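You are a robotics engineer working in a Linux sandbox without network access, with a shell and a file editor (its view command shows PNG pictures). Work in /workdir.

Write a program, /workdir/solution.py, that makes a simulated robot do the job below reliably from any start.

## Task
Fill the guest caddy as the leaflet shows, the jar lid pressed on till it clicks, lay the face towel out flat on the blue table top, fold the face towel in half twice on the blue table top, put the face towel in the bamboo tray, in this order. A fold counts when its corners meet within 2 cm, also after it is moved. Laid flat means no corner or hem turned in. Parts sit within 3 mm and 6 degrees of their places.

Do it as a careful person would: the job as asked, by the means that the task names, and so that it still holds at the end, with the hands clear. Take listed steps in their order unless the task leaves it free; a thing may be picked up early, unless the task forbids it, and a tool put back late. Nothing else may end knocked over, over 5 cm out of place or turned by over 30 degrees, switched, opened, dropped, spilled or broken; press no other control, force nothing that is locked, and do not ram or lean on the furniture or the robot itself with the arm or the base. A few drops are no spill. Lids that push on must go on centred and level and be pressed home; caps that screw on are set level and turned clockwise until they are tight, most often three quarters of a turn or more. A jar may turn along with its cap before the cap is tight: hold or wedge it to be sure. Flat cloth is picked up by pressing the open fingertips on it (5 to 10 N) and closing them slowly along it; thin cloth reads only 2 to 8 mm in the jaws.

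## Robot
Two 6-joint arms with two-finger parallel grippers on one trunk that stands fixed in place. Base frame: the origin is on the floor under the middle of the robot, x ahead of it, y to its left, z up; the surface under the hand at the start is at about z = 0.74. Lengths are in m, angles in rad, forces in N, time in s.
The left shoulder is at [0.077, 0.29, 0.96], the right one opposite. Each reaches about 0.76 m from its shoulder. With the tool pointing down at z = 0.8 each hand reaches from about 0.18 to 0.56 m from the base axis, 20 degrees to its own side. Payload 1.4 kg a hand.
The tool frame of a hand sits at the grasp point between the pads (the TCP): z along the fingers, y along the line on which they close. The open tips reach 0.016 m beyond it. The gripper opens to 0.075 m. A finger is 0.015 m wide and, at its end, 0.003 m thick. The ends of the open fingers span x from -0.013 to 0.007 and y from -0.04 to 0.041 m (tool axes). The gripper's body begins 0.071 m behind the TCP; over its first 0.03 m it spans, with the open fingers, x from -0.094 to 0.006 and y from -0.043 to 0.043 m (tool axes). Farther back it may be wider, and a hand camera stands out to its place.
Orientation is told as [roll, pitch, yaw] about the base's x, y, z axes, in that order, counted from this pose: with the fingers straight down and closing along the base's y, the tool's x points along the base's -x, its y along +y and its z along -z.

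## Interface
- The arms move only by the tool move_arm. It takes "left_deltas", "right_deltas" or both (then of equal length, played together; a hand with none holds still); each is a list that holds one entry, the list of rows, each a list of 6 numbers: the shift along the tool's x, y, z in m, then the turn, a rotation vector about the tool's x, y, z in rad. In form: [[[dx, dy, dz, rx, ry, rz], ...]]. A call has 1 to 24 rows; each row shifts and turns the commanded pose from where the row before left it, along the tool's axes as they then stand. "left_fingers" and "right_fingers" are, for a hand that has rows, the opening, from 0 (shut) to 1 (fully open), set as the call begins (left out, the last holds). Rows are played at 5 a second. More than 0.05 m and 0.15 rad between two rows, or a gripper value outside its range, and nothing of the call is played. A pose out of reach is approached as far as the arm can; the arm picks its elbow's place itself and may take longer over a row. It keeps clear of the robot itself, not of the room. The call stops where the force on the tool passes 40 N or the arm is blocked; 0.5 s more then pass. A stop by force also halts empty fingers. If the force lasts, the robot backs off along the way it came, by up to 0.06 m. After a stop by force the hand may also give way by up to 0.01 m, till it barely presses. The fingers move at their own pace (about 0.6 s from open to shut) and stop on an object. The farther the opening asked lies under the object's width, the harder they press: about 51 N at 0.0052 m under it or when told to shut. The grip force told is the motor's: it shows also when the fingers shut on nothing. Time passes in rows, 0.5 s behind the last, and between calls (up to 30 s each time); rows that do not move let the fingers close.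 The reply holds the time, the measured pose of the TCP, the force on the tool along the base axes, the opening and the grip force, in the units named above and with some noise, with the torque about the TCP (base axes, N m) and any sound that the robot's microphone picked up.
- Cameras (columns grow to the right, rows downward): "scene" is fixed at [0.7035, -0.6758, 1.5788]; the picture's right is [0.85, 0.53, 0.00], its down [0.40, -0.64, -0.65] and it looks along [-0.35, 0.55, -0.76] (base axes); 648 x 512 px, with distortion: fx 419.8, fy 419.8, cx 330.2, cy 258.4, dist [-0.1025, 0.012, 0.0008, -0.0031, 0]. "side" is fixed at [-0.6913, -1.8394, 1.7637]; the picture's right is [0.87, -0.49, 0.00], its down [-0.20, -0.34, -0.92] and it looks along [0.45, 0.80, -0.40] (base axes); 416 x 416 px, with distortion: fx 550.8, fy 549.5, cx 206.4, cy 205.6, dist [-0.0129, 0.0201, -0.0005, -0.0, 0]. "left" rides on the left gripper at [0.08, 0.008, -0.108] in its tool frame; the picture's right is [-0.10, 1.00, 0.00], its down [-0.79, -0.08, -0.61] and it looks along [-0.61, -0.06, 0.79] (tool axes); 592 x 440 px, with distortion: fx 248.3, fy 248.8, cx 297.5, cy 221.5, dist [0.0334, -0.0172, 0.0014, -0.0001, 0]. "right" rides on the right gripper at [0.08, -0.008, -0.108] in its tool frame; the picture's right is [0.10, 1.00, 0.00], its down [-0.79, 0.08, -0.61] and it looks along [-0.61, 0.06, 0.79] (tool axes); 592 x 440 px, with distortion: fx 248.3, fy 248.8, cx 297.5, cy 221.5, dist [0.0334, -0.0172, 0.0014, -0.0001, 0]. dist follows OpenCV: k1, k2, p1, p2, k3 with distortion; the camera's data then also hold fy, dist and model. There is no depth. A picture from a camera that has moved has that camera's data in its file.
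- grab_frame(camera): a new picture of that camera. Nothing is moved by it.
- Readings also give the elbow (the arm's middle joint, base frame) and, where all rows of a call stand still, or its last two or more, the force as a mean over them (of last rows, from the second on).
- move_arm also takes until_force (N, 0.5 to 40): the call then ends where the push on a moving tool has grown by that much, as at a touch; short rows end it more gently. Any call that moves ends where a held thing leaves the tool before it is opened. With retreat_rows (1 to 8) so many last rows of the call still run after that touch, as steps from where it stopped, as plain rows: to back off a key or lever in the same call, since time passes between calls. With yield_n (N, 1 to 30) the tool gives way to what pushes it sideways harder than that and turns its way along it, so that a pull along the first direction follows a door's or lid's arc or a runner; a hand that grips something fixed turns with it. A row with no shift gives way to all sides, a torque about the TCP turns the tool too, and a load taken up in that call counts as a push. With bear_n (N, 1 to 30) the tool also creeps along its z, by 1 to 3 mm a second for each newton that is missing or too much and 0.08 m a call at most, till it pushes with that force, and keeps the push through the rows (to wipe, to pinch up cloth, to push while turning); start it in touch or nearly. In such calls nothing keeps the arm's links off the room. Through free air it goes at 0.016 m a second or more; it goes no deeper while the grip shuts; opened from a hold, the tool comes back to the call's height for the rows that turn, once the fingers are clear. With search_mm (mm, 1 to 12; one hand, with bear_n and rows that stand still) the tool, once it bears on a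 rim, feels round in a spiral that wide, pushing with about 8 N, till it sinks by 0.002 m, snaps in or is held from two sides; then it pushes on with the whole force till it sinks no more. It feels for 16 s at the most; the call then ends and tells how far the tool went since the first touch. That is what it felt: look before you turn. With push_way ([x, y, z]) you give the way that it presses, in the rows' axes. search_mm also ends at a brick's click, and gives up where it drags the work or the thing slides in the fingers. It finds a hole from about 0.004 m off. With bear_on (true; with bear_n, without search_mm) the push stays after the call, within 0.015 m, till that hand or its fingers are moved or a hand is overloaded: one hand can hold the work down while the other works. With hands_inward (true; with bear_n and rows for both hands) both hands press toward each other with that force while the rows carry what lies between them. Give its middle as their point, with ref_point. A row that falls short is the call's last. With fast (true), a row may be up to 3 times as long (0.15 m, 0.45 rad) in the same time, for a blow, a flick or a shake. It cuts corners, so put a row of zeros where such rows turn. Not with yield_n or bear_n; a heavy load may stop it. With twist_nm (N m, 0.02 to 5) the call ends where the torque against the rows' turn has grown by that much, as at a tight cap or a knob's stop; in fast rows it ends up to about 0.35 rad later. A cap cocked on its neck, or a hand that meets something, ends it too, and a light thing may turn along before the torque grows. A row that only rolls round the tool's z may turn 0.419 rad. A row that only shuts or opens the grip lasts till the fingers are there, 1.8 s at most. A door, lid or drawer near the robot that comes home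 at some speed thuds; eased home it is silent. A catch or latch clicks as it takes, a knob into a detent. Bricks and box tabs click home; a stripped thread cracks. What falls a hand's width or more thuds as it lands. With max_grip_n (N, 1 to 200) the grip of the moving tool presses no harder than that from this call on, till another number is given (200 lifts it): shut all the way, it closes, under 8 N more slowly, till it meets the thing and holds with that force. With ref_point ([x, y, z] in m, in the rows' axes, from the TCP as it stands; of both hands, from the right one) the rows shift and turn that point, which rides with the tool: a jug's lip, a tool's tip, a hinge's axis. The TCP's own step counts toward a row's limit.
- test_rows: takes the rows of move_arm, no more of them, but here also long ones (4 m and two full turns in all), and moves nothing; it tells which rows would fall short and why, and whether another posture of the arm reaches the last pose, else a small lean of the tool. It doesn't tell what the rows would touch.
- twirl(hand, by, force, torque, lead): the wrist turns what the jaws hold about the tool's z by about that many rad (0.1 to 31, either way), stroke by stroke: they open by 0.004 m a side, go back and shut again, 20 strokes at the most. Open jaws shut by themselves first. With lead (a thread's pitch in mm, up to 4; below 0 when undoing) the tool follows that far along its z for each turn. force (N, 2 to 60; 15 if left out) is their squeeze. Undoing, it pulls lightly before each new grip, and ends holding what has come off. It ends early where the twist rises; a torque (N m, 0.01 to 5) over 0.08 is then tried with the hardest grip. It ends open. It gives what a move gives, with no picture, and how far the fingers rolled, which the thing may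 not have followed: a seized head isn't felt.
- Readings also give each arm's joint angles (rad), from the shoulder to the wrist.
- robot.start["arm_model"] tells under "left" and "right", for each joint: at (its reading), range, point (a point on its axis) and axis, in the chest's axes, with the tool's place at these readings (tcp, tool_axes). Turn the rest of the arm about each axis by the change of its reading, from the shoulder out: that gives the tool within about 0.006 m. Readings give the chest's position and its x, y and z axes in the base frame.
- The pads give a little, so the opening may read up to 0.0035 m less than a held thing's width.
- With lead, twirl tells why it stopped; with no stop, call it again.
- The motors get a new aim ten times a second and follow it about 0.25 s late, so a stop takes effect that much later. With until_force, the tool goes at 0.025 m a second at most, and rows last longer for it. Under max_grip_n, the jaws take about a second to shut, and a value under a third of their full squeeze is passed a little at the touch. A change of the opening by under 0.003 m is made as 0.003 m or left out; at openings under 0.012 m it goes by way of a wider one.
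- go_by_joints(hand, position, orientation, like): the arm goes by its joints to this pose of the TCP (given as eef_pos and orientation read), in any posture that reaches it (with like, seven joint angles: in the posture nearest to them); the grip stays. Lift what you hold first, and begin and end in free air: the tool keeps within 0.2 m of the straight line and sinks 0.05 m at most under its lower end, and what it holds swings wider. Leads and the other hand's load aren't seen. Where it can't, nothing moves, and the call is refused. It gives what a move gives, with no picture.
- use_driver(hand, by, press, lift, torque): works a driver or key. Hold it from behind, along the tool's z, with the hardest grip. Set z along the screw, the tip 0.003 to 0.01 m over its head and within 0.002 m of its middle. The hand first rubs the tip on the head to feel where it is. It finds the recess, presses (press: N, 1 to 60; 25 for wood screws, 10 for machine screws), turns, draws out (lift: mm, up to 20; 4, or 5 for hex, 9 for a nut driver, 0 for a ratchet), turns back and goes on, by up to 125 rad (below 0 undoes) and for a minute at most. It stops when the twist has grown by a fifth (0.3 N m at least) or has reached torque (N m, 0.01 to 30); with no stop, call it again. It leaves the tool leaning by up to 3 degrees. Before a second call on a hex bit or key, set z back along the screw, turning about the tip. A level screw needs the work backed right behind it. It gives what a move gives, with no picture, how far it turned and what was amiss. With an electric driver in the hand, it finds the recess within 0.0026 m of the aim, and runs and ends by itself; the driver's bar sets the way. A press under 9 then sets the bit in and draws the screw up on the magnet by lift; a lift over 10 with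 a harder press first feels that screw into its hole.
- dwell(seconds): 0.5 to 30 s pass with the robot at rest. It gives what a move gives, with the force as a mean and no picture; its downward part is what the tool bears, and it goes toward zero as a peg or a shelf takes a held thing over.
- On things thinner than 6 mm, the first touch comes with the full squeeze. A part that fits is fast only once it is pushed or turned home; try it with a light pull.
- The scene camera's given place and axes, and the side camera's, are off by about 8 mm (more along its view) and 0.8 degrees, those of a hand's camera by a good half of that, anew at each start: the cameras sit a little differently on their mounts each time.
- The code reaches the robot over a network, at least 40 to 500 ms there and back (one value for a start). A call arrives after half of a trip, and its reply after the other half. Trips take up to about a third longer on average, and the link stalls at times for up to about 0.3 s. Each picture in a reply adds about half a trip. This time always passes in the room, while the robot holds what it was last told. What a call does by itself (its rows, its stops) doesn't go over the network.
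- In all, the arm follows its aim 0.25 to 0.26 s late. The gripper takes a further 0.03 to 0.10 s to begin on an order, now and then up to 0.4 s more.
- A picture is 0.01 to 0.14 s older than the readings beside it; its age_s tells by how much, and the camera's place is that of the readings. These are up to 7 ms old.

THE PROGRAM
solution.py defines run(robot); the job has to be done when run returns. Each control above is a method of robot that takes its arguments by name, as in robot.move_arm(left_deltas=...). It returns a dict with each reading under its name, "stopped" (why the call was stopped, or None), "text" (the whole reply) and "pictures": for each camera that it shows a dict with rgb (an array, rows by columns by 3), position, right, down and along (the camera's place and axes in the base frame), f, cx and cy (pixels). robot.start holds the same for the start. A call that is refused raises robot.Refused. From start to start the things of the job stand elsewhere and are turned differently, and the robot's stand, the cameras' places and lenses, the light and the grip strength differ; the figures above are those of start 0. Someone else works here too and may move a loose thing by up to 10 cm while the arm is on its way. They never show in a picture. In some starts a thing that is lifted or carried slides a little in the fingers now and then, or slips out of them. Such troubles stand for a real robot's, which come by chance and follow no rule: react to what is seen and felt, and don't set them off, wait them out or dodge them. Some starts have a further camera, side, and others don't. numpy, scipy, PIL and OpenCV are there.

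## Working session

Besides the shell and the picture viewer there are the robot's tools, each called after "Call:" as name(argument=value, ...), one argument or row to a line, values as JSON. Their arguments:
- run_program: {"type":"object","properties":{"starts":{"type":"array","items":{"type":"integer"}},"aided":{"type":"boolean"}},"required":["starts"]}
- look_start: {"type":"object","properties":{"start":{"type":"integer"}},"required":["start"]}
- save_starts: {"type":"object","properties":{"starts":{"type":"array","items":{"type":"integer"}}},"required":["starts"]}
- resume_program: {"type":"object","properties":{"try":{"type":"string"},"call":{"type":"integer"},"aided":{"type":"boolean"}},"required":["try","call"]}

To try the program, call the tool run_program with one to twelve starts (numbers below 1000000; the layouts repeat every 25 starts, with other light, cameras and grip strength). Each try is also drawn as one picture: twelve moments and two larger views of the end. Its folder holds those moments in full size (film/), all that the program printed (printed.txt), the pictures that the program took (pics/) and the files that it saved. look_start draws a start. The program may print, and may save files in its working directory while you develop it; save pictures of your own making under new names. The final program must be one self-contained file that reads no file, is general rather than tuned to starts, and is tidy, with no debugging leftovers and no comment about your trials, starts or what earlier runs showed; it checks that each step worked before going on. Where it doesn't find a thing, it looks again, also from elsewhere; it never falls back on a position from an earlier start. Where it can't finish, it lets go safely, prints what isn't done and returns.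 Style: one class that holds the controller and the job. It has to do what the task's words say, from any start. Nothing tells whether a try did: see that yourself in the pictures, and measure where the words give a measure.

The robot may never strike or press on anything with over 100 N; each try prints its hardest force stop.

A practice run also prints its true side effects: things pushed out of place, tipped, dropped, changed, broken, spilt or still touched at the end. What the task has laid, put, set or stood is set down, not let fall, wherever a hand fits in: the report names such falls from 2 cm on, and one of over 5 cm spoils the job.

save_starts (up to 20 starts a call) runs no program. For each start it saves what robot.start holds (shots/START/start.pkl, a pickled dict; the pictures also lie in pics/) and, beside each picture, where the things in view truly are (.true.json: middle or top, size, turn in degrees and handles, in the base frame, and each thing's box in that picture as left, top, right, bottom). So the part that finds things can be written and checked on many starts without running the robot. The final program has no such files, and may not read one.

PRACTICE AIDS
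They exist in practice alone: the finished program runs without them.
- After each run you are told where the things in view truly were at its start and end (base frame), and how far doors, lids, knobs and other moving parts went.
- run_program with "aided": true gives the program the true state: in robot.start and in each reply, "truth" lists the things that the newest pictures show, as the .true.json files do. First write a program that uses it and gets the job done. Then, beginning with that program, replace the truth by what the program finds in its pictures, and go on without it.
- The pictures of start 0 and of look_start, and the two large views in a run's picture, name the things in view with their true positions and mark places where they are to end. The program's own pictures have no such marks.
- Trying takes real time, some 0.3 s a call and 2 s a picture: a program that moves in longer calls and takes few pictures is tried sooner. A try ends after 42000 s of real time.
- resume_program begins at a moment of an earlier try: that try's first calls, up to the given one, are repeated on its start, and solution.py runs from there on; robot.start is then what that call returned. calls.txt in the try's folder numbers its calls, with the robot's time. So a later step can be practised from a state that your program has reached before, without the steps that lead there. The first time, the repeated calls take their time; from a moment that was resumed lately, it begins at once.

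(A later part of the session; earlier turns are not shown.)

View /workdir/runs/075_start444/film/08_566s.png

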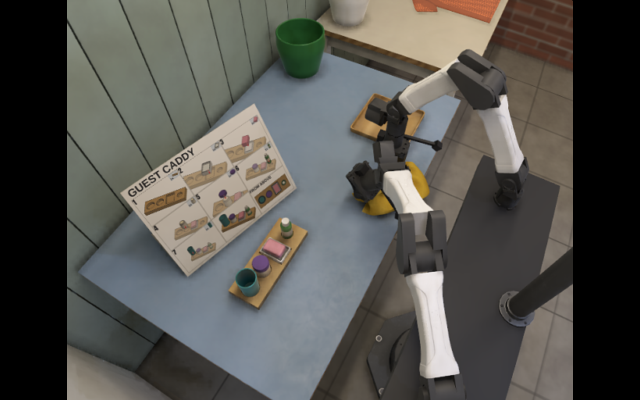

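```bash
cd /workdir; cat dev/g4.py; python dev/g4.py 075 | cut -c1-250
```

```text
# cycles: variants and offsets (f ahead, o inward) after f1, f2 and in the tray
import re,glob,ast,sys,numpy as np
N=np.linalg.norm; ROWS=[]
def I(v): return np.round(v).astype(int).tolist()
for d in sorted(sum((glob.glob('/workdir/runs/%s_start*'%r) for r in sys.argv[1:]),[])):
    s=d.split('start')[-1]; c=None; r=None
    for l in open(d+'/log.txt'):
        m=re.match(r'\[(\d+) \d+\] (\S+) (\[\[.*?\]\]) open (\S+) .*wide (\d+) \[(.*?)\] (.*)',l)
        if 'VARIANT slant' in l or ('STEP f1' in l and (r is None or 'o' in r)):
            r=dict(s=s,call=l[1:l.index(' ')],slant=l.split()[-1] if 'VARIANT' in l else '-'); ROWS.append(r)
        if 'STEP f1' in l:
            k=np.argsort(np.arctan2(*(c-c.mean(0))[:,1::-1].T)); o=np.roll(k,-np.argmin(c[k,:2]@[1,-1])); c0=c[o,:2]; r['o']=o[[1,2,3,0]]
            u0=c0[0]-c0[1]+c0[3]-c0[2]; u0/=N(u0); r['skew']=((c0[2]+c0[3]-c0[0]-c0[1])/2)@u0
        if r is None: 
            if m: c=np.array(ast.literal_eval(m[3]),float)
            continue
        for v in ('short','roll'):
            if 'VARIANT '+v in l: r[v]=l.split()[-1]
        if '] GAP' in l: w=l.split(); r['g'+w[3]]=int(w[-3])
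        if not m: continue
        c=np.array(ast.literal_eval(m[3]),float)
        if 'o' not in r: continue
        E=c[r['o']]
        if m[2]=='f1.p1':
            r['j1']=m[6].replace(' ',''); tips=np.array(ast.literal_eval(m[7]))[:,:2]; a0=np.array([u0[1],-u0[0]])
            if len(tips)==2: r['off']=I([(tips[0]-(c0[0]+c0[3])/2)@a0,(tips[1]-(c0[1]+c0[2])/2)@a0])
        if m[2]=='f1.end' and 'j1' in r:
            u=(E[2]+E[3]-E[0]-E[1])[:2]; u/=N(u); A=np.array([[u[1],-u[0]],u]); r['R']=I((E[1]-E[0])[:2]@A.T); r['L']=I((E[2]-E[3])[:2]@A.T)
        if m[2]=='f2.s1': r['j2']=m[6].split()[-1]
        if m[2]=='tray.s1': r['j4']=m[6].split()[-1]
        if m[2]=='f2.end': r['f2']=(int(m[5]),I(((E[1:]-E[0])[:,:2]@A.T).T),I(E[:,2]-740))
        if m[2]=='tray.end': r['tr']=(int(m[5]),I(((E[1:]-E[0])[:,:2]@np.array([[0,-1],[1,0]]).T).T),I(E[:,2]-745))
if __name__=='__main__':
  for r in sorted(ROWS,key=lambda r:r['slant']):
    g=lambda k:str(r.get(k,'')).replace(' ','')
    print('%s@%-3s %s sk%3d off%-7s j%-7s R%-9s L%-9s'%(r['s'],r['call'],r['slant'],r.get('skew',0),g('off'),g('j1'),g('R'),g('L')),*(['|',g('short')[3:],'j'+g('j2'),g('f2'),'g'+g('gtable')] if 'f2' in r else []),*(['|',g('roll'),'j'+g('j4'),g('tr'),'g'+g('gtray')] if 'tr' in r else []))
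440@84  0.2 sk 13 off[2,0]   j4.6,3.4 R[2,2]     L[5,-1]    | 19 j4.2 (22,[[2,12,3],[2,-8,12]],[3,8,12,23]) g26 | 0.7 j9.9 (171,[[-25,-8,-19],[-167,-171,-151]],[15,3,8,22]) g
440@237 0.2 sk 13 off[0,3]   j3.8,4.2 R[0,-1]    L[1,-4]    | 19 j4.6 (199,[[5,17,35],[15,-1,196]],[3,8,4,3]) g
451@448 0.2 sk  0 off[-1,6]  j3.8,2.4 R[-31,-22] L[1,-25]  
456@339 0.2 sk -5 off[4,-4]  j4.1,3.8 R[23,1]    L[-1,0]    | 13 j4.6 (41,[[23,15,10],[2,-19,22]],[3,3,19,20]) g34
457@191 0.2 sk  0 off[5,0]   j3.9,3.6 R[-2,0]    L[-2,2]    | 13 j4.3 (15,[[-3,-9,-1],[1,-5,8]],[3,9,17,25]) g16 | 0.5 j11.7 (29,[[7,1,14],[6,-22,-8]],[3,8,19,35]) g
465@76  0.2 sk -2 off        j        R          L         
465@298 0.2 sk -5 off[5,-1]  j3.4,4.0 R[-1,-6]   L[-4,-2]   | 13 j3.8 (27,[[2,-9,-8],[4,-20,6]],[4,9,9,25]) g27 | 0.5 j15.4 (25,[[1,-5,0],[1,-15,9]],[3,9,6,24]) g26
490@207 0.2 sk  9 off[4,2]   j3.5,3.8 R[-9,-14]  L[-2,-15]  | 13 j4.2 (28,[[-8,-11,-18],[-13,-26,-8]],[4,7,7,42]) g23 | 0.7 j11.0 (26,[[9,9,13],[-14,-24,-10]],[3,3,4,18]) g
440@389 0.3 sk -7 off[2,3]   j3.8,4.6 R[4,-2]    L[0,-4]    | 13 j4.9 (23,[[7,18,17],[-2,-5,16]],[3,10,17,29]) g21 | 0.7 j11.4 (29,[[0,15,28],[-13,-17,-5]],[7,5,7,26]) g
447@181 0.3 sk 10 off[7,0]   j3.6,3.6 R[11,5]    L[-1,4]    | 19 j4.1 (27,[[11,-7,5],[4,-8,16]],[3,5,29,20]) g
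451@397 0.3 sk -2 off        j        R          L         
456@88  0.3 sk -5 off[0,-8]  j4.1,3.5 R[43,-26]  L[2,-5]    | 13 j6.5 (49,[[43,37,30],[-23,-27,-5]],[2,3,16,27]) g22
456@213 0.3 sk -9 off[1,-7]  j3.8,3.8 R[25,-4]   L[-18,-10] | 13 j3.8 (30,[[24,13,27],[-5,-9,13]],[3,8,13,14]) g
481@75  0.3 sk -5 off[0,-2]  j2.7,3.5 R[9,-12]   L[15,-8]  
481@404 0.3 sk -3 off[4,-4]  j3.5,3.5 R[7,-1]    L[5,-8]    | 19 j4.5 (20,[[6,18,12],[-2,3,16]],[3,9,22,27]) g21 | 0.7 j14.3 (27,[[6,19,21],[-15,-19,-5]],[3,12,27,42]) g20
490@51  0.3 sk 16 off[-3,4]  j3.8,3.2 R[1,-4]    L[2,-7]    | 13 j4.0 (16,[[2,5,3],[-1,-4,12]],[3,9,15,27]) g17 | 0.5 j13.8 (17,[[-1,2,6],[-6,-10,7]],[3,8,13,26]) g23
501@263 0.3 sk  1 off[4,-4]  j3.7,3.7 R[13,-1]   L[-8,-6]   | 19 j4.6 (27,[[12,12,21],[-1,0,17]],[3,9,15,18]) g
501@380 0.3 sk -8 off[6,-5]  j3.7,3.9 R[-6,-14]  L[-19,-13] | 13 j4.5 (20,[[-7,-11,-3],[-12,-17,-2]],[3,7,12,32]) g14 | 0.5 j11.2 (31,[[-10,-17,-3],[-18,-26,-20]],[3,3,3,25]) g4
444@223 0.4 sk  1 off[2,2]   j3.6,4.1 R[6,-3]    L[0,-2]    | 19 j (281,[[6,-6,-7],[-3,278,275]],[3,7,9,3]) g
451@117 0.4 sk  4 off[3,-4]  j2.7,3.0 R[-6,-14]  L[11,-16] 
453@307 0.4 sk -1 off[0,-2]  j2.7,3.0 R[19,-6]   L[13,-11]  | 13 j4.6 (25,[[19,20,3],[-7,-12,5]],[3,3,17,33]) g20 | 0.7 j10.6 (44,[[16,23,20],[-33,-38,-30]],[9,3,7,34]) g4
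465@123 0.4 sk  3 off[1,3]   j4.0,3.6 R[-3,-4]   L[-2,-7]   | 13 j4.2 (21,[[-3,3,1],[-3,-20,-3]],[3,7,10,23]) g24 | 0.5 j9.7 (34,[[-9,6,12],[6,-25,-19]],[3,7,3,29]) g14
476@160 0.4 sk -4 off[5,2]   j3.6,4.1 R[10,-5]   L[-9,-5]   | 13 j5.6 (27,[[10,9,19],[-4,-25,-4]],[3,9,22,19]) g
481@214 0.4 sk -6 off[2,-5]  j2.7,2.7 R[-8,-15]  L[12,-18] 
490@395 0.4 sk 16 off[-1,0]  j4.6,4.2 R[-4,-9]   L[3,-9]    | 13 j3.8 (16,[[-2,3,-4],[-8,-10,4]],[3,8,13,26]) g18 | 0.7 j12.2 (16,[[-4,2,-2],[-14,-16,-8]],[3,3,8,26]) g
501@66  0.4 sk -2 off[2,-1]  j3.5,3.5 R[9,-4]    L[3,-3]    | 19 j4.8 (59,[[9,-12,11],[-3,-41,13]],[3,7,3,14]) g
```

```bash
cd /workdir; cat dev/g5.py; python dev/g5.py 075 | cut -c1-250
```

```text
# tray carry, phase by phase: corners relative to the tip
import re,glob,ast,sys,numpy as np
N=np.linalg.norm
def I(v): return str(np.round(v).astype(int).tolist()).replace(' ','')
for d in sorted(sum((glob.glob('/workdir/runs/%s_start*'%r) for r in sys.argv[1:]),[])):
    s=d.split('start')[-1]; c=None; o=None
    for l in open(d+'/log.txt'):
        m=re.match(r'\[(\d+) \d+\] (\S+) (\[\[.*?\]\]) open (\S+) .*wide (\d+) \[(.*?)\] (.*)',l)
        if 'STEP f1' in l:
            k=np.argsort(np.arctan2(*(c-c.mean(0))[:,1::-1].T)); o=np.roll(k,-np.argmin(c[k,:2]@[1,-1]))[[1,2,3,0]]
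        if 'VARIANT roll' in l: roll=l.split()[-1]
        if 'STEP tray' in l: print(s,l[:10],roll); E=c[o]; print('   before  f',I(E[1:,0]-E[0,0]),'o',I(E[1:,1]-E[0,1]))
        if 'BITE' in l and m is None and 'tray' in last: print('  ',l[10:].strip())
        if not m: continue
        c=np.array(ast.literal_eval(m[3]),float); last=m[2]
        if m[2].startswith('tray'):
            E=c[o]; t=np.array(ast.literal_eval(m[7]))
            if m[2]=='tray.s1' or m[2]=='tray.c5':
                D=E-t[-1] if len(t) else E*0
                if m[2]=='tray.c5': D=D@np.array([[0,1,0],[-1,0,0],[0,0,1]])
                print('   %-7s f'%m[2][5:],I(D[:,0]),'o',I(D[:,1]),'z',I(D[:,2]),'flap',I(N(D[:,1:],axis=1)),'j',m[6].split()[-1])
            if m[2]=='tray.end': print('   end     f',I(E[0,1]-E[1:,1]),'o',I(E[1:,0]-E[0,0]),'z',I(E[:,2]-745))
440 [128 230]  0.7
   before  f [1,14,-1] o [2,-4,12]
   s1      f [51,45,61,40] o [-24,-17,-7,0] z [-13,5,15,29] flap [27,18,17,29] j 9.9
   BITE [49, 58] pitch 0.15
   end     f [-25,-8,-19] o [-167,-171,-151] z [15,3,8,22]
440 [434 861]  0.7
   before  f [7,19,12] o [0,1,20]
   s1      f [24,34,46,44] o [-2,-5,-13,-5] z [2,6,19,41] flap [3,8,23,41] j 11.4
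   BITE [49, 59] pitch 0.15
   end     f [0,15,28] o [-13,-17,-5] z [7,5,7,26]
453 [353 694]  0.7
   before  f [20,23,1] o [-1,-6,6]
   s1      f [31,52,57,44] o [-10,-4,-6,-8] z [1,1,12,40] flap [10,4,13,41] j 10.6
   BITE [50, 62] pitch 0.0
   end     f [16,23,20] o [-33,-38,-30] z [9,3,7,34]
457 [237 424]  0.5
   before  f [-3,-9,-1] o [1,-5,8]
   s1      f [28,41,42,34] o [-30,-14,-18,-31] z [1,0,17,49] flap [30,14,25,58] j 11.7
   BITE [49, 67] pitch 0.0
   end     f [7,1,14] o [6,-22,-8] z [3,8,19,35]
465 [166 361]  0.5
   before  f [-2,8,2] o [-4,-19,-3]
   s1      f [39,36,47,46] o [-22,-2,-7,-15] z [-5,1,8,44] flap [23,2,11,46] j 9.7
   BITE [46, 64] pitch 0.0
   end     f [-9,6,12] o [6,-25,-19] z [3,7,3,29]
465 [360 774]  0.5
   before  f [1,-3,-9] o [4,-22,4]
   s1      f [59,61,51,47] o [-15,-14,-19,-12] z [1,15,3,43] flap [15,21,19,45] j 15.4
   BITE [49, 65] pitch 0.0
   end     f [1,-5,0] o [1,-15,9] z [3,9,6,24]
481 [446 949]  0.7
   before  f [6,16,7] o [0,8,19]
   s1      f [35,43,54,46] o [-3,-11,-13,-6] z [0,7,27,42] flap [3,13,30,42] j 14.3
   BITE [47, 61] pitch 0.0
   end     f [6,19,21] o [-15,-19,-5] z [3,12,27,42]
490 [96 208] S 0.5
   before  f [2,6,0] o [0,-3,12]
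   s1      f [49,50,54,48] o [-3,-11,-11,-9] z [1,11,19,48] flap [3,16,22,49] j 13.8
   BITE [47, 62] pitch 0.0
   end     f [-1,2,6] o [-6,-10,7] z [3,8,13,26]
490 [258 577]  0.7
   before  f [-4,-4,-15] o [-15,-28,-12]
   s1      f [64,62,63,66] o [-9,-23,-29,-13] z [4,6,10,47] flap [10,24,31,49] j 11.0
   BITE [50, 65] pitch 0.0
   end     f [9,9,13] o [-14,-24,-10] z [3,3,4,18]
490 [438 993]  0.7
   before  f [0,6,-5] o [-8,-9,3]
   s1      f [47,50,58,52] o [-18,-10,-9,-8] z [-5,6,14,47] flap [19,12,17,48] j 12.2
   BITE [49, 63] pitch 0.0
   end     f [-4,2,-2] o [-14,-16,-8] z [3,3,8,26]
501 [429 897]  0.5
   before  f [-6,-10,-3] o [-12,-17,-2]
   s1      f [45,50,46,45] o [-30,-14,-18,-24] z [-7,5,11,48] flap [31,15,21,54] j 11.2
   BITE [50, 61] pitch 0.0
   end     f [-10,-17,-3] o [-18,-26,-20] z [3,3,3,25]
```

```bash
cd /workdir; for v in 050 054 055 056 057 066 071 073; do echo "== $v"; grep -A2 -E "def (put_in_tray|fold_again|fold_once|even|turn_over|flip)" dev/src_$v/70_towel.py | grep -v "^--" | cut -c1-150 | grep -E 'def |"""'; done; sed -n '/def put_in_tray/,/def in_place/p' dev/src_057/70_towel.py; python -c "import mujoco" ; pip list 2>/dev/null | head -30; which gcc cc g++
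```

```text
== 050
    def fold_once(self, flat, square, opening=0.036, aside=0.015):
        """Both hands lift the towel by the middles of its sides and lay it down doubled, its
        crease towards the robot.  Gives the corners where it is to be expected."""
    def fold_again(self, half, square, opening=0.036, roll=0.33, depth=0.03, far=0.06, inside=0.009,
        """The right hand turns the left half of the doubled towel over onto the right half."""
    def put_in_tray(self, quarter, square, far=0.055, put_roll=0.5, opening=0.052, roll=0.45, depth=0.026):
        """Lifts the folded towel by its open side and draws it out in the tray."""
== 054
    def fold_once(self, flat, square, opening=0.04):
        """Both hands lift the towel by the middles of its sides and lay it down doubled, its
        crease towards the robot.  Gives the corners where it is to be expected."""
    def fold_again(self, half, square, opening=0.036, roll=0.33, depth=0.03, far=0.06, inside=0.007,
        """The right hand turns the left half of the doubled towel over onto the right half."""
    def put_in_tray(self, quarter, square, far=0.055, put_roll=0.5, opening=0.052, roll=0.45, depth=0.026):
        """Lifts the folded towel by its open side and draws it out in the tray."""
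== 055
    def fold_once(self, flat, square, opening=0.04):
        """Both hands lift the towel by the middles of its sides and lay it down doubled, its
        crease towards the robot.  Gives the corners where it is to be expected."""
    def fold_again(self, half, square, opening=0.048, roll=0.25, deeper=0.006, far=0.05, pushed=0.022,
        """The right hand turns the left half of the doubled towel over onto the right half."""
    def even_out(self, quarter, square):
        """Lays the folded towel down anew: as it hangs, its layers slide into line."""
    def put_in_tray(self, quarter, square):
== 056
    def fold_once(self, flat, square):
        """Both hands lift the towel by the middles of its sides and lay it down doubled, its
        crease towards the robot.  Gives the corners where it is to be expected."""
    def fold_again(self, half, square):
        """The right hand turns the left half of the doubled towel over onto the right half."""
    def put_in_tray(self, quarter, square):
        """Draws the folded towel out in the tray, its open side towards the robot."""
== 057
    def fold_once(self, flat, square):
        """Both hands lift the towel by the middles of its sides and lay it down doubled, its
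        crease towards the robot.  Gives the corners where it is to be expected."""
    def fold_again(self, half, square):
        """The right hand turns the left half of the doubled towel over onto the right half."""
    def put_in_tray(self, quarter, square):
        """Draws the folded towel out in the tray, its open side towards the robot."""
== 066
    def fold_once(self, flat, square):
        """Both hands lift the towel by the middles of its sides and lay it down doubled, its
        crease towards the robot.  Gives the corners where it is to be expected."""
    def fold_again(self, half, square):
        """The right hand turns the left half of the doubled towel over onto the right half."""
    def put_in_tray(self, quarter, square):
        """Evens the folded towel, lifts it and draws it out in the tray as it lay."""
== 071
    def fold_once(self, flat, square):
        """Both hands lift the towel by the middles of its sides and lay it down doubled, its
        crease towards the robot.  Gives the corners where it is to be expected."""
    def fold_again(self, half, square):
        """The right hand turns the left half of the doubled towel over onto the right half."""
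    def even_out(self, corners, lie, allowed):
        """Where the layers of the folded towel end farther apart than allowed, nudges them against
        the tray's rim, from outside or inside.  Gives the towel's new corners, or else None."""
    def put_in_tray(self, quarter, square):
        """Lifts the folded towel by its open side and draws it out in the tray, that side towards
        the robot."""
== 073
    def fold_once(self, flat, square):
        """Both hands lift the towel by the middles of its sides and lay it down doubled, its
        crease towards the robot.  Gives the corners where it is to be expected."""
    def fold_again(self, half, square):
        """The right hand turns the left half of the doubled towel over onto the right half."""
    def turn_over(self, quarter, square):
        """Turns the folded towel over where it lies.  Its outer sheet, which the way round the fold
        has left short at the top, is thereby drawn even with the inner one."""
    def put_in_tray(self, quarter, square):
    def put_in_tray(self, quarter, square):
        """Draws the folded towel out in the tray, its open side towards the robot."""
        hand, above = "right", self.things["tray"].p + [-0.07, 0.0, 0.22]
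        self.neaten(quarter, 2, QUARTER.level)
        self.travel({hand: self.lifted(hand, (above, tool_axes(0.0, 0.1)), 0.0)}, OPENING)
        if "tray" not in self.look(hand).landmarks:
            del self.things["tray"]
            self.find(["tray"], [hand])
        bite, beside, pitch = self.lift_folded(quarter)
        tray, hanging = self.things["tray"], 0.15 - bite
        ahead = yawed(wrap(heading(tray.axes[:, 0]), np.pi / 2))[:2, 0]
        end = tray.p[:2] + (bite - 0.084) * ahead + (beside - 0.074) * turned_left(ahead)

        def lead(stations, roll, step, **options):
            self.carry({hand: [at(end + share * hanging * ahead, TABLE + height)
                               for share, height in stations]},
                       {hand: np.array([heading(ahead) - np.pi / 2, pitch, roll])}, step, **options)

        lead([(1.12, hanging + 0.06)], 0.3, 0.02, rest=3)
        lead([(1.12, hanging + 0.03), (0.87, 0.92 * hanging), (0.38, 0.48 * hanging), (0.13, 0.035),
              (0.0, 0.027)], 0.5, 0.012)
        self.let_slip({hand: -(bite + 0.002) * ahead})
        return tray.p[:2] + 0.085 * np.array([[-1, 1], [-1, -1], [1, -1], [1, 1]])

    def in_place(self, cloth, lie, slack):which: no gcc in (/usr/local/sbin:/usr/local/bin:/usr/sbin:/usr/bin:/sbin:/bin)
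which: no cc in (/usr/local/sbin:/usr/local/bin:/usr/sbin:/usr/bin:/sbin:/bin)
which: no g++ in (/usr/local/sbin:/usr/local/bin:/usr/sbin:/usr/bin:/sbin:/bin)
```

```bash
cd /workdir; ls runs | sed 's/_start.*//' | uniq -c | tr '\n' ';' | tr -s ' '; echo; cat dev/x27r.py dev/x28r.py dev/x29r.py; cat dev/rf.sh dev/last.sh; cat dev/do8.txt
```

```text
 1 003; 4 004; 2 005; 4 006; 4 007; 4 008; 6 009; 2 010; 4 011; 6 012; 6 013; 4 014; 4 015; 1 016; 1 017; 1 018; 1 019; 1 020; 1 021; 1 022; 1 023; 1 024; 1 025; 1 026; 1 027; 1 028; 1 029; 1 030; 1 031; 1 032; 1 033; 1 034; 1 035; 1 036; 1 037; 1 038; 1 039; 1 040; 1 041; 1 042; 1 043; 1 044; 12 046; 12 047; 12 048; 12 049; 12 050; 12 051; 12 052; 12 053; 12 054; 12 055; 12 056; 12 057; 1 058; 1 059; 1 060; 1 061; 1 062; 1 063; 1 064; 1 065; 1 066; 1 067; 1 068; 1 069; 1 070; 1 071; 1 072; 1 073; 1 074; 12 075;
def stack(J, tag):
    c = tw(J)
    if ORDER[0] is None:
        ORDER[0] = np.argsort(c[:, 2]); 
        if ((c[ORDER[0][2], :2] - c[ORDER[0][3], :2]) @ AX[1]) > 0: ORDER[0] = ORDER[0][[0, 1, 3, 2]]
        ORDER[1] = c[ORDER[0][0], :2]
    c = c[ORDER[0]]; L = (c[:, :2] - ORDER[1]) @ AX.T; t = J.tip('right')
    log('%-8s' % tag, 'w', im(norm(c[:, None, :2] - c[:, :2]).max()), 'f', im(L[:, 0]), 'o', im(L[:, 1]), 'z', im(c[:, 2] - TABLE), 'tip', im([*(t[:2] - ORDER[1]) @ AX.T, t[2] - TABLE]), 'j', mm(J.reading['right_opening']), 'F', J.force('right').round().tolist())
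    return c
ORDER = [None, None]; AX = np.zeros((2, 2))
def place(q, f, o, z): return at(q[2] + f * AX[0] + o * AX[1], TABLE + z)
def brush(J, q, f, o0, o1, z, roll=0.0, opening=0.0, z1=None):
    yaw = heading(AX[1]) - np.pi / 2
    spot = J.spot('right', [], place(q, f, o0, z), yaw, [roll], opening, but=['tray']); axes = tool_axes(*spot.attitude)
    P = lambda o, z: tip_at(place(q, f, o, z), axes)
    J.go('right', P(o0, .05), P(o0, z + .012), step=0.025, opening=opening); J.settle('right', P(o0, z + .012), .0015, 2)
    J.go('right', P(o0, z), step=0.006, rest=1); stack(J, 'down')
    J.go('right', P(o1, z if z1 is None else z1), step=0.006, rest=1); stack(J, 'stroke')
    J.go('right', P(o1, .05), step=0.012); stack(J, 'free')
def mis(J, q, i, level):
    r = J.mismatch(q, i, level); log('MISMATCH', im(r)); stack(J, 'seen')
_go = GuestCaddyJob.go
def go(J, hand, *poses, **k):
    if inspect.stack()[1].function == 'stroke' and SPLIT[0]:
        for a, b in SPLIT[0]: _go(J, hand, *poses[a:b], **k); stack(J, 'p%s' % b)
    else: return _go(J, hand, *poses, **k)
GuestCaddyJob.go = go; SPLIT = [None]
_scoop = GuestCaddyJob.scoop
def scoop(J, *a):
    try: r = _scoop(J, *a); log('bite', im(r[1] @ AX.T)); return r
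    finally: stack(J, 'scoop')
GuestCaddyJob.scoop = scoop
def by_near(J, q, opening, roll, depth, side=0.0, into=None, rise=.8, drag=.02):
    hand, left = 'right', leftwards(q); ahead = -turned_left(left)
    spot = J.edge_spot(q[1], ahead, left, roll, opening); spot.tip = spot.tip + at(side * left, 0)
    bite, beside = J.scoop(spot, ahead, 4, opening, depth, None, rise) @ np.array([ahead, left]).T
    J.carry({hand: [J.tip(hand) + at(far * ahead, height) for far, height in ((0.02, 0.06), (0.07, 0.16 - bite), (0.09, 0.2 - bite))]},
            {hand: np.array([*spot.attitude[:2], 0.22])}, 0.015); stack(J, 'hang')
    hanging, floor = 0.15 - bite, 0.0
    if into is None: end, floor = q[1] + bite * ahead + beside * left, -.005
    else:
        ahead, left = J.tray_ways(); end = into + (bite - 0.084) * ahead + (beside - 0.074) * left
    def lead(stations, roll, step, **options):
        J.carry({hand: [at(end + share * hanging * ahead, TABLE + height + floor) for share, height in stations]},
                {hand: np.array([heading(ahead) - np.pi / 2, spot.attitude[1], roll])}, step, **options)
    k = 1 + drag / hanging
    lead([(k, hanging + 0.06)], 0.3, 0.02, rest=3); stack(J, 'over')
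    lead([(k, hanging + 0.03), (0.87, 0.92 * hanging), (0.38, 0.48 * hanging), (0.13, 0.035), (0.0, 0.027)], 0.5, 0.012); stack(J, 'laid')
    J.let_slip({hand: -(bite + 0.002) * ahead}); stack(J, 'free')
def again(J, q): return quadrangle(J.see_towel(q, QUARTER.level)).corners
def staged(J, q, stages, press=7.0, along=0.05, out=0.008, pics=True, stay=1.0):
    """stages: opening, roll; stay: share of the travel that the lower finger does"""
    hand, left = 'right', leftwards(q); near = turned_left(left); o, r = stages[0][:2]
    spot = J.edge_spot(q[2], left, along * near, r, o); spot.tip = spot.tip + at((0.008 - out) * left, 0)
    J.sight({hand: spot}, partial(square_corner, z=TABLE + .014), OPENING)
    J.press_on({hand: pose_of(spot)}, o, press, .028); stack(J, 'down')
    low = spot.tip[:2] - o / 2 * np.cos(r) * left; span = o * np.cos(r)
    for w, roll, *z in stages[1:]:
        ww = max(w, .008); xy = low + stay * (span - ww * np.cos(roll)) * left + ww / 2 * np.cos(roll) * left
        up = z[0] if z else max(ww * np.sin(roll), .012)
        qq = reach(J.true_arm(hand), *tip_at(at(xy, TABLE + up - ww / 2 * np.sin(roll)), tool_axes(*spot.attitude[:2], roll)))[0]
        way = qq + J.give(hand, qq, -press * UP) - J.aims[hand]
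        J.play({hand: J.aims[hand] + np.outer([0.5, 1.0, 1.0] + [1.0] * 2 * (w == 0), way)}, {hand: w}, max_grip_n=50.0); stack(J, 'st%d' % (w * 1000))
        if pics: SHOTS.append(J.robot.grab_frame(camera='right')['pictures']['right']['rgb'])
    bite, beside = (J.tip(hand)[:2] - spot.corners[0].xy) @ np.array([left, near]).T
    return spot, bite, beside
SHOTS = []
def back(J, q, spot, bite, beside, length=None, roll=0.5, rel_open=0.03, low=0.022):
    hand, left = 'right', leftwards(q); bite = length or bite; hanging = 0.15 - bite
    J.carry({hand: [J.tip(hand) + at(far * left, height) for far, height in ((0.02, 0.06), (0.07, 0.16 - bite), (0.09, 0.2 - bite))]},
            {hand: np.array([*spot.attitude[:2], 0.22])}, 0.015, rest=8); stack(J, 'hang')
    SHOTS.append(J.robot.grab_frame(camera='right')['pictures']['right']['rgb'])
    end = q[2] + bite * left + beside * turned_left(left)
    def lead(stations, roll, step, **options):
        J.carry({hand: [at(end + share * hanging * left, TABLE + height - .005) for share, height in stations]}, {hand: np.array([*spot.attitude[:2], roll])}, step, **options)
    lead([(1.12, hanging + 0.06), (1.12, hanging + 0.03), (0.87, 0.92 * hanging), (0.38, 0.48 * hanging), (0.13, 0.035), (0.0, low + .005)], roll, 0.012); stack(J, 'laid')
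    J.let_slip({hand: -(bite + 0.002) * left}, rel_open); stack(J, 'free')
    SHOTS.append(J.robot.grab_frame(camera='right')['pictures']['right']['rgb'])
    cv2.imwrite('shots.png', np.hstack([s[40:400, 130:470, ::-1] for s in SHOTS]))
def shot(J): SHOTS.append(J.robot.grab_frame(camera='right')['pictures']['right']['rgb']); cv2.imwrite('shots.png', np.vstack([np.hstack([s[40:400:2, 130:470:2, ::-1] for s in (SHOTS + [SHOTS[0] * 0] * 8)[i:i + 8]]) for i in range(0, len(SHOTS), 8)]))
def release(J, way, opening, low, path=((.02, .004), (.04, .02), (.05, .06))):
    h = 'right'; t = at(J.tip(h)[:2], TABLE + low); att = {h: J.attitude(h)}
    J.carry({h: [t]}, att, .01, fingers={h: opening}, rest=2); stack(J, 'open'); shot(J)
    J.carry({h: [t + at(f * way, z) for f, z in path]}, att, .009); stack(J, 'free'); shot(J)
def carry4(J, q, spot, bite, beside, length, into=None, roll=.5, low=.022):
    hand, left = 'right', leftwards(q); hanging = 0.15 - length
    J.carry({hand: [J.tip(hand) + at(far * left, height) for far, height in ((0.02, 0.06), (0.07, 0.16 - length), (0.09, 0.2 - length))]},
            {hand: np.array([*spot.attitude[:2], 0.22])}, 0.015, rest=3); stack(J, 'hang')
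    end, ahead, floor = q[2] + length * left + beside * turned_left(left), left, 0
    if into is not None:
        ahead = J.tray_ways()[0]; end = into + (length - 0.08) * ahead + (beside - 0.074) * turned_left(ahead); floor = .005
        AX[:] = turned_left(ahead), ahead; ORDER[1] = into - .1 * ahead - .1 * turned_left(ahead)
    def lead(stations, roll, step, **options):
        J.carry({hand: [at(end + share * hanging * ahead, TABLE + height - .005 + floor) for share, height in stations]}, {hand: np.array([heading(ahead) - np.pi / 2, spot.attitude[1], roll])}, step, **options)
    lead([(1.12, hanging + 0.06)], .3, .02, rest=3)
    lead([(1.12, hanging + 0.03), (0.87, 0.92 * hanging), (0.38, 0.48 * hanging), (0.13, 0.035), (0.0, low + .005)], roll, 0.012); stack(J, 'laid'); shot(J)
    return -ahead
def main(robot):
    J = resumed(robot); STEP[:] = 'x', 0
    cloth = cloth_outline([J.look('right')], QUARTER.level); q = quadrangle(cloth).corners
    AX[1] = leftwards(q); AX[0] = turned_left(AX[1]); stack(J, 'start'); log('corner', im((q[2] - ORDER[1]) @ AX.T))
    exec(DO, globals(), dict(J=J, q=q))
run = tapped(main)
def stack(J, tag):
    c = tw(J)
    if ORDER[0] is None:
        ORDER[0] = np.argsort(c[:, 2]); 
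        if ((c[ORDER[0][2], :2] - c[ORDER[0][3], :2]) @ AX[1]) > 0: ORDER[0] = ORDER[0][[0, 1, 3, 2]]
        ORDER[1] = c[ORDER[0][0], :2]
    c = c[ORDER[0]]; L = (c[:, :2] - ORDER[1]) @ AX.T; t = J.tip('right')
    log('%-8s' % tag, 'w', im(norm(c[:, None, :2] - c[:, :2]).max()), 'f', im(L[:, 0]), 'o', im(L[:, 1]), 'z', im(c[:, 2] - TABLE), 'tip', im([*(t[:2] - ORDER[1]) @ AX.T, t[2] - TABLE]), 'j', mm(J.reading['right_opening']), 'F', J.force('right').round().tolist())
    return c
ORDER = [None, None]; AX = np.zeros((2, 2))
def place(q, f, o, z): return at(q[2] + f * AX[0] + o * AX[1], TABLE + z)
def brush(J, q, f, o0, o1, z, roll=0.0, opening=0.0, z1=None):
    yaw = heading(AX[1]) - np.pi / 2
    spot = J.spot('right', [], place(q, f, o0, z), yaw, [roll], opening, but=['tray']); axes = tool_axes(*spot.attitude)
    P = lambda o, z: tip_at(place(q, f, o, z), axes)
    J.go('right', P(o0, .05), P(o0, z + .012), step=0.025, opening=opening); J.settle('right', P(o0, z + .012), .0015, 2)
    J.go('right', P(o0, z), step=0.006, rest=1); stack(J, 'down')
    J.go('right', P(o1, z if z1 is None else z1), step=0.006, rest=1); stack(J, 'stroke')
    J.go('right', P(o1, .05), step=0.012); stack(J, 'free')
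def mis(J, q, i, level):
    r = J.mismatch(q, i, level); log('MISMATCH', im(r)); stack(J, 'seen')
_go = GuestCaddyJob.go
def go(J, hand, *poses, **k):
    if inspect.stack()[1].function == 'stroke' and SPLIT[0]:
        for a, b in SPLIT[0]: _go(J, hand, *poses[a:b], **k); stack(J, 'p%s' % b)
    else: return _go(J, hand, *poses, **k)
GuestCaddyJob.go = go; SPLIT = [None]
_scoop = GuestCaddyJob.scoop
def scoop(J, *a):
    try: r = _scoop(J, *a); log('bite', im(r[1] @ AX.T), r[0]); return r
    finally: stack(J, 'scoop')
GuestCaddyJob.scoop = scoop
def by_near(J, q, opening, roll, depth, side=0.0, into=None, rise=.8, drag=.02):
    hand, left = 'right', leftwards(q); ahead = -turned_left(left)
    spot = J.edge_spot(q[1], ahead, left, roll, opening); spot.tip = spot.tip + at(side * left, 0)
    bite, beside = J.scoop(spot, ahead, 4, opening, depth, None, rise) @ np.array([ahead, left]).T
    J.carry({hand: [J.tip(hand) + at(far * ahead, height) for far, height in ((0.02, 0.06), (0.07, 0.16 - bite), (0.09, 0.2 - bite))]},
            {hand: np.array([*spot.attitude[:2], 0.22])}, 0.015); stack(J, 'hang')
    hanging, floor = 0.15 - bite, 0.0
    if into is None: end, floor = q[1] + bite * ahead + beside * left, -.005
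    else:
        ahead, left = J.tray_ways(); end = into + (bite - 0.084) * ahead + (beside - 0.074) * left
    def lead(stations, roll, step, **options):
        J.carry({hand: [at(end + share * hanging * ahead, TABLE + height + floor) for share, height in stations]},
                {hand: np.array([heading(ahead) - np.pi / 2, spot.attitude[1], roll])}, step, **options)
    k = 1 + drag / hanging
    lead([(k, hanging + 0.06)], 0.3, 0.02, rest=3); stack(J, 'over')
    lead([(k, hanging + 0.03), (0.87, 0.92 * hanging), (0.38, 0.48 * hanging), (0.13, 0.035), (0.0, 0.027)], 0.5, 0.012); stack(J, 'laid')
    J.let_slip({hand: -(bite + 0.002) * ahead}); stack(J, 'free')
def again(J, q): return quadrangle(J.see_towel(q, QUARTER.level)).corners
def staged(J, q, stages, press=7.0, along=0.05, out=0.008, pics=True, stay=1.0):
    """stages: opening, roll; stay: share of the travel that the lower finger does"""
    hand, left = 'right', leftwards(q); near = turned_left(left); o, r = stages[0][:2]
    spot = J.edge_spot(q[2], left, along * near, r, o); spot.tip = spot.tip + at((0.008 - out) * left, 0)
    J.sight({hand: spot}, partial(square_corner, z=TABLE + .014), OPENING)
    J.press_on({hand: pose_of(spot)}, o, press, .028); stack(J, 'down')
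    low = spot.tip[:2] - o / 2 * np.cos(r) * left; span = o * np.cos(r)
    for w, roll, *z in stages[1:]:
        ww = max(w, .008); xy = low + stay * (span - ww * np.cos(roll)) * left + ww / 2 * np.cos(roll) * left
        up = z[0] if z else max(ww * np.sin(roll), .012)
        qq = reach(J.true_arm(hand), *tip_at(at(xy, TABLE + up - ww / 2 * np.sin(roll)), tool_axes(*spot.attitude[:2], roll)))[0]
        way = qq + J.give(hand, qq, -press * UP) - J.aims[hand]
        J.play({hand: J.aims[hand] + np.outer([0.5, 1.0, 1.0] + [1.0] * 2 * (w == 0), way)}, {hand: w}, max_grip_n=50.0); stack(J, 'st%d' % (w * 1000))
        if pics: SHOTS.append(J.robot.grab_frame(camera='right')['pictures']['right']['rgb'])
    bite, beside = (J.tip(hand)[:2] - spot.corners[0].xy) @ np.array([left, near]).T
    return spot, bite, beside
SHOTS = []
def back(J, q, spot, bite, beside, length=None, roll=0.5, rel_open=0.03, low=0.022):
    hand, left = 'right', leftwards(q); bite = length or bite; hanging = 0.15 - bite
    J.carry({hand: [J.tip(hand) + at(far * left, height) for far, height in ((0.02, 0.06), (0.07, 0.16 - bite), (0.09, 0.2 - bite))]},
            {hand: np.array([*spot.attitude[:2], 0.22])}, 0.015, rest=8); stack(J, 'hang')
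    SHOTS.append(J.robot.grab_frame(camera='right')['pictures']['right']['rgb'])
    end = q[2] + bite * left + beside * turned_left(left)
    def lead(stations, roll, step, **options):
        J.carry({hand: [at(end + share * hanging * left, TABLE + height - .005) for share, height in stations]}, {hand: np.array([*spot.attitude[:2], roll])}, step, **options)
    lead([(1.12, hanging + 0.06), (1.12, hanging + 0.03), (0.87, 0.92 * hanging), (0.38, 0.48 * hanging), (0.13, 0.035), (0.0, low + .005)], roll, 0.012); stack(J, 'laid')
    J.let_slip({hand: -(bite + 0.002) * left}, rel_open); stack(J, 'free')
    SHOTS.append(J.robot.grab_frame(camera='right')['pictures']['right']['rgb'])
    cv2.imwrite('shots.png', np.hstack([s[40:400, 130:470, ::-1] for s in SHOTS]))
def shot(J): SHOTS.append(J.robot.grab_frame(camera='right')['pictures']['right']['rgb']); cv2.imwrite('shots.png', np.vstack([np.hstack([s[40:400:2, 130:470:2, ::-1] for s in (SHOTS + [SHOTS[0] * 0] * 8)[i:i + 8]]) for i in range(0, len(SHOTS), 8)]))
def release(J, way, opening, low, path=((.02, .004), (.04, .02), (.05, .06))):
    h = 'right'; t = at(J.tip(h)[:2], TABLE + low); att = {h: J.attitude(h)}
    J.carry({h: [t]}, att, .01, fingers={h: opening}, rest=2); stack(J, 'open'); shot(J)
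    J.carry({h: [t + at(f * way, z) for f, z in path]}, att, .009); stack(J, 'free'); shot(J)
def carry4(J, q, spot, bite, beside, length, into=None, roll=.5, low=.022):
    hand, left = 'right', leftwards(q); hanging = 0.15 - length
    J.carry({hand: [J.tip(hand) + at(far * left, height) for far, height in ((0.02, 0.06), (0.07, 0.16 - length), (0.09, 0.2 - length))]},
            {hand: np.array([*spot.attitude[:2], 0.22])}, 0.015, rest=3); stack(J, 'hang')
    end, ahead, floor = q[2] + length * left + beside * turned_left(left), left, 0
    if into is not None:
        ahead = J.tray_ways()[0]; end = into + (length - 0.08) * ahead + (beside - 0.074) * turned_left(ahead); floor = .005
        AX[:] = turned_left(ahead), ahead; ORDER[1] = into - .1 * ahead - .1 * turned_left(ahead)
    def lead(stations, roll, step, **options):
        J.carry({hand: [at(end + share * hanging * ahead, TABLE + height - .005 + floor) for share, height in stations]}, {hand: np.array([heading(ahead) - np.pi / 2, spot.attitude[1], roll])}, step, **options)
    lead([(1.12, hanging + 0.06)], .3, .02, rest=3)
    lead([(1.12, hanging + 0.03), (0.87, 0.92 * hanging), (0.38, 0.48 * hanging), (0.13, 0.035), (0.0, low + .005)], roll, 0.012); stack(J, 'laid'); shot(J)
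    return -ahead
def halfs(J, tag):
    c = tw(J)[ORDER[0]]; L = (c[:, :2] - ORDER[1]) @ AX.T; t = J.tip('right')
    log('%-8s' % tag, 'TR-BR', im(L[1] - L[0]), 'TL-BL', im(L[2] - L[3]), 'BR', im(L[0]), 'BL', im(L[3]), 'z', im(c[:, 2] - TABLE), 'tip', im([*(t[:2] - ORDER[1]) @ AX.T, t[2] - TABLE]), 'j', mm(J.reading['right_opening']))
def pull(J, half, opening, side, back, extra, force=6.0, lift=.012):
    h, left = 'right', leftwards(half); ahead = -turned_left(left)
    spot = J.spot(h, corners_of(half)[2:3], at(half[2] + (opening / 2 + side) * left - back * ahead, HALF.level), heading(ahead), opening=opening)
    J.park('left'); J.sight({h: spot}, partial(square_corner, z=HALF.level), OPENING); pose = pose_of(spot)
    J.press_on({h: pose}, opening, force, .02); halfs(J, 'down')
    J.grip({h: 0.0}, max_grip_n=50.0); halfs(J, 'shut'); shot(J)
    p, axes = raised(pose, lift)
    J.move({h: [(p, axes), (p - at(extra * left, 0), axes)]}, step=.006, rest=1); halfs(J, 'pulled')
    J.withdraw([h]); halfs(J, 'free'); shot(J)
def half_again(J, q): return quadrangle(J.see_towel(q, HALF.level)).corners
def main(robot):
    J = resumed(robot); STEP[:] = 'x', 0
    cloth = cloth_outline([J.look('right')], HALF.level); q = quadrangle(cloth).corners
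    AX[1] = leftwards(q); AX[0] = turned_left(AX[1]); c = tw(J)
    o = np.argsort((c[:, :2] @ AX[1])); r, l = o[:2][np.argsort(c[o[:2], 2])], o[2:][np.argsort(-c[o[2:], 2])]
    ORDER[:] = np.r_[r, l], c[r[0], :2]; halfs(J, 'start')
    exec(DO, globals(), dict(J=J, q=q))
run = tapped(main)
def stack(J, tag):
    c = tw(J)[ORDER[0]]; L = (c[:, :2] - c[0, :2]) @ AX.T; t = J.tip('right')
    log('%-8s' % tag, 'w', im(norm(c[:, None, :2] - c[:, :2]).max()), 'f', im(L[1:, 0]), 'o', im(L[1:, 1]), 'z', im(c[:, 2] - TABLE), 'BR', im(c[0, :2]), 'j', mm(J.reading['right_opening']))
def halfs(J, tag):
    c = tw(J)[ORDER[0]]; u = unit((c[2] + c[3] - c[0] - c[1])[:2]); AX[:] = -turned_left(u), u; L = c[:, :2] @ AX.T
    log('%-8s' % tag, 'TR-BR', im(L[1] - L[0]), 'TL-BL', im(L[2] - L[3]), 'z', im(c[:, 2] - TABLE), 'j', jaws(J))
ORDER = [None]; AX = np.zeros((2, 2)); SHOTS = []
def shot(J): SHOTS.append(J.robot.grab_frame(camera='right')['pictures']['right']['rgb']); cv2.imwrite('shots.png', np.vstack([np.hstack([s[40:400, 130:470, ::-1] for s in (SHOTS + [SHOTS[0] * 0] * 4)[i:i + 4]]) for i in range(0, len(SHOTS), 4)]))
def again(J, q, lie): return quadrangle(J.see_towel(q, lie.level)).corners
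_carry = GuestCaddyJob.carry
def carry(J, *a, **k):
    _carry(J, *a, **k)
    if inspect.stack()[1].function == 'fold_once': halfs(J, 'f1.carry')
GuestCaddyJob.carry = carry
def main(robot):
    J = resumed(robot); STEP[:] = 'x', 0
    c = tw(J); k = np.argsort(np.arctan2(*(c - c.mean(0))[:, 1::-1].T)); o = np.roll(k, -np.argmin(c[k, :2] @ [1, -1])); ORDER[0] = o[[1, 2, 3, 0]]
    q = again(J, c[o, :2], FLAT); square = J.towel_place()
    exec(DO, globals(), dict(J=J, q=q, square=square))
run = tapped(main)
#!/bin/bash
cd /workdir/dev; python rs2.py ${2:-056_start301} ${3:-49} x29r.py "DO='''$(cat $1)'''" && python -m py_compile ../solution.py && echo built; date +%T
#!/bin/bash
cd /workdir; date +%T; d=$(ls -dt runs/* | head -1); echo $d; grep -vE 'settle|grip|near right' $d/log.txt | sed 's/, /,/g' | grep -vE "^  " | cut -c1-150
p=J.fold_once(q,square); halfs(J,"f1")
q=again(J,p,HALF); shot(J)
p=J.fold_again(q,None); stack(J,"f2")
q=again(J,p,QUARTER); log("GAP",im(J.layer_gap(q,QUARTER))); shot(J)
p=J.put_in_tray(q,None); stack(J,"tray")
q=again(J,p,STORED); shot(J)
log("GAP",im(J.layer_gap(q,STORED))); shot(J)
```

```bash
cd /workdir; sed -n 1,139p src/10_geom.py | grep -nE "^def |^[A-Z_]+ =" ; grep -n -A8 "def tool_axes\|def tip_at\|def pose_of" src/*.py | cut -c1-160; grep -n "DOWN =\|TIP =\|TABLE =" src/*.py; grep -n -i -B1 -A6 "finger" src/37_body.py | sed -n 1,60p | cut -c1-160
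```

```text
5:DOWN = np.diag([-1.0, 1.0, -1.0])
8:def rot(vector):
12:def rotvec(matrix):
16:def yawed(angle):
20:def tool_axes(yaw=0.0, pitch=0.0, roll=0.0):
25:def heading(vector):
29:def yaw_of(axes):
34:def tilt_of(axes):
38:def tilted(yaw, tilt):
43:def wrap(angle, period=2 * np.pi):
47:def norm(vector):
51:def unit(vector):
55:def skew(v):
59:def at(xy, z):
63:def turned_left(xy):
67:def ring(half_x, half_y, corner, z, count=32):
75:def circle(radius, z):
79:def resampled(points, step, closed=True):
91:def chain(model, chest):
100:def forward(arm, q):
111:def jacobian(tcp, points, axes):
116:def inverse(arm, p, axes, q, margin=0.0):
133:def reach(arm, p, axes, margin=0.0):
src/10_geom.py:20:def tool_axes(yaw=0.0, pitch=0.0, roll=0.0):
src/10_geom.py-21-    """Axes of a hand that faces the way of yaw; its fingers point ahead by pitch, left by roll."""
src/10_geom.py-22-    return yawed(yaw) @ rot([roll, 0.0, 0.0]) @ rot([0.0, -pitch, 0.0]) @ DOWN
src/10_geom.py-23-
src/10_geom.py-24-
src/10_geom.py-25-def heading(vector):
src/10_geom.py-26-    return float(np.arctan2(vector[1], vector[0]))
src/10_geom.py-27-
src/10_geom.py-28-
--
src/37_body.py:109:def tip_at(tip, axes):
src/37_body.py-110-    """The pose that puts the fingers' ends at a place."""
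src/37_body.py-111-    return tip - axes @ TIP, axes
src/37_body.py-112-
src/37_body.py-113-
src/37_body.py-114-def raised(pose, height):
src/37_body.py-115-    return pose[0] + height * UP, pose[1]
src/37_body.py-116-
src/37_body.py-117-
src/37_body.py:118:def pose_of(spot):
src/37_body.py-119-    return tip_at(spot.tip, tool_axes(*spot.attitude))
src/37_body.py-120-
src/37_body.py-121-
src/37_body.py-122-def plan_cost(plan):
src/37_body.py-123-    return sum(option.cost for option in plan.values())
src/00_head.py:19:TABLE = 0.74
src/10_geom.py:5:DOWN = np.diag([-1.0, 1.0, -1.0])
src/37_body.py:5:TIP = np.array([0.001, 0.0, 0.016])   # middle of the fingers' ends, in the tool frame
4-
5:TIP = np.array([0.001, 0.0, 0.016])   # middle of the fingers' ends, in the tool frame
6-PAD = np.array([-0.002, 0.0, 0.016])  # where the pads take a part, at their ends
7-
8-
9-def block(x, y, z, step=0.018):
10-    """Points all over a box, given by its ranges."""
11-    lines = [np.linspace(low, high, int((high - low) / step) + 2) for low, high in (x, y, z)]
--
20-    block((0.0, 0.055), (-0.012, 0.012), (-0.145, -0.115))])
21:# Cuts through a finger: z, how far its front stands out along -x, and its thickness.
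22:FINGER_CUTS = [(0.016, 0.006, 0.003), (0.008, 0.014, 0.0045), (-0.004, 0.026, 0.007),
23-               (-0.014, 0.037, 0.011), (-0.024, 0.048, 0.015), (-0.035, 0.062, 0.025),
24-               (-0.045, 0.075, 0.035), (-0.06, 0.094, 0.035)]
25:FINGER = np.vstack([block((-front, 0.008), (0.0, thick), (z, z), 0.01)
26:                    for z, front, thick in FINGER_CUTS])
27-
28-
29-def hand_points(p, axes, opening):
30:    finger = FINGER + [0.0, opening / 2, 0.0]
31:    return np.vstack([HAND_BODY, finger, finger * [1, -1, 1]]) @ axes.T + p
32-
33-
34-def hand_mask(view, opening):
35-    """Where the view's own hand hides the room."""
36:    canvas, level = np.zeros_like(view.dark), FINGER[:, 2]
37:    pieces = [FINGER[(level <= low[0]) & (level >= high[0])] + [0.0, opening / 2, 0.0]
38:              for low, high in zip(FINGER_CUTS, FINGER_CUTS[1:])]
39-    draw_bodies(canvas, view, pieces + [piece * [1, -1, 1] for piece in pieces]
40-                + [block((-0.094, 0.007), (-0.075, 0.075), (-0.1, -0.06), 0.2)],
41-                view.tcp, view.tool)
42-    thick = cv2.morphologyEx(view.dark, cv2.MORPH_OPEN, np.ones((25, 25), np.uint8))
43-    thick[:len(thick) // 2] = 0
44-    return (cv2.dilate(canvas, np.ones((13, 13), np.uint8)) & view.dark
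--
109-def tip_at(tip, axes):
110:    """The pose that puts the fingers' ends at a place."""
111-    return tip - axes @ TIP, axes
112-
113-
114-def raised(pose, height):
115-    return pose[0] + height * UP, pose[1]
116-
```

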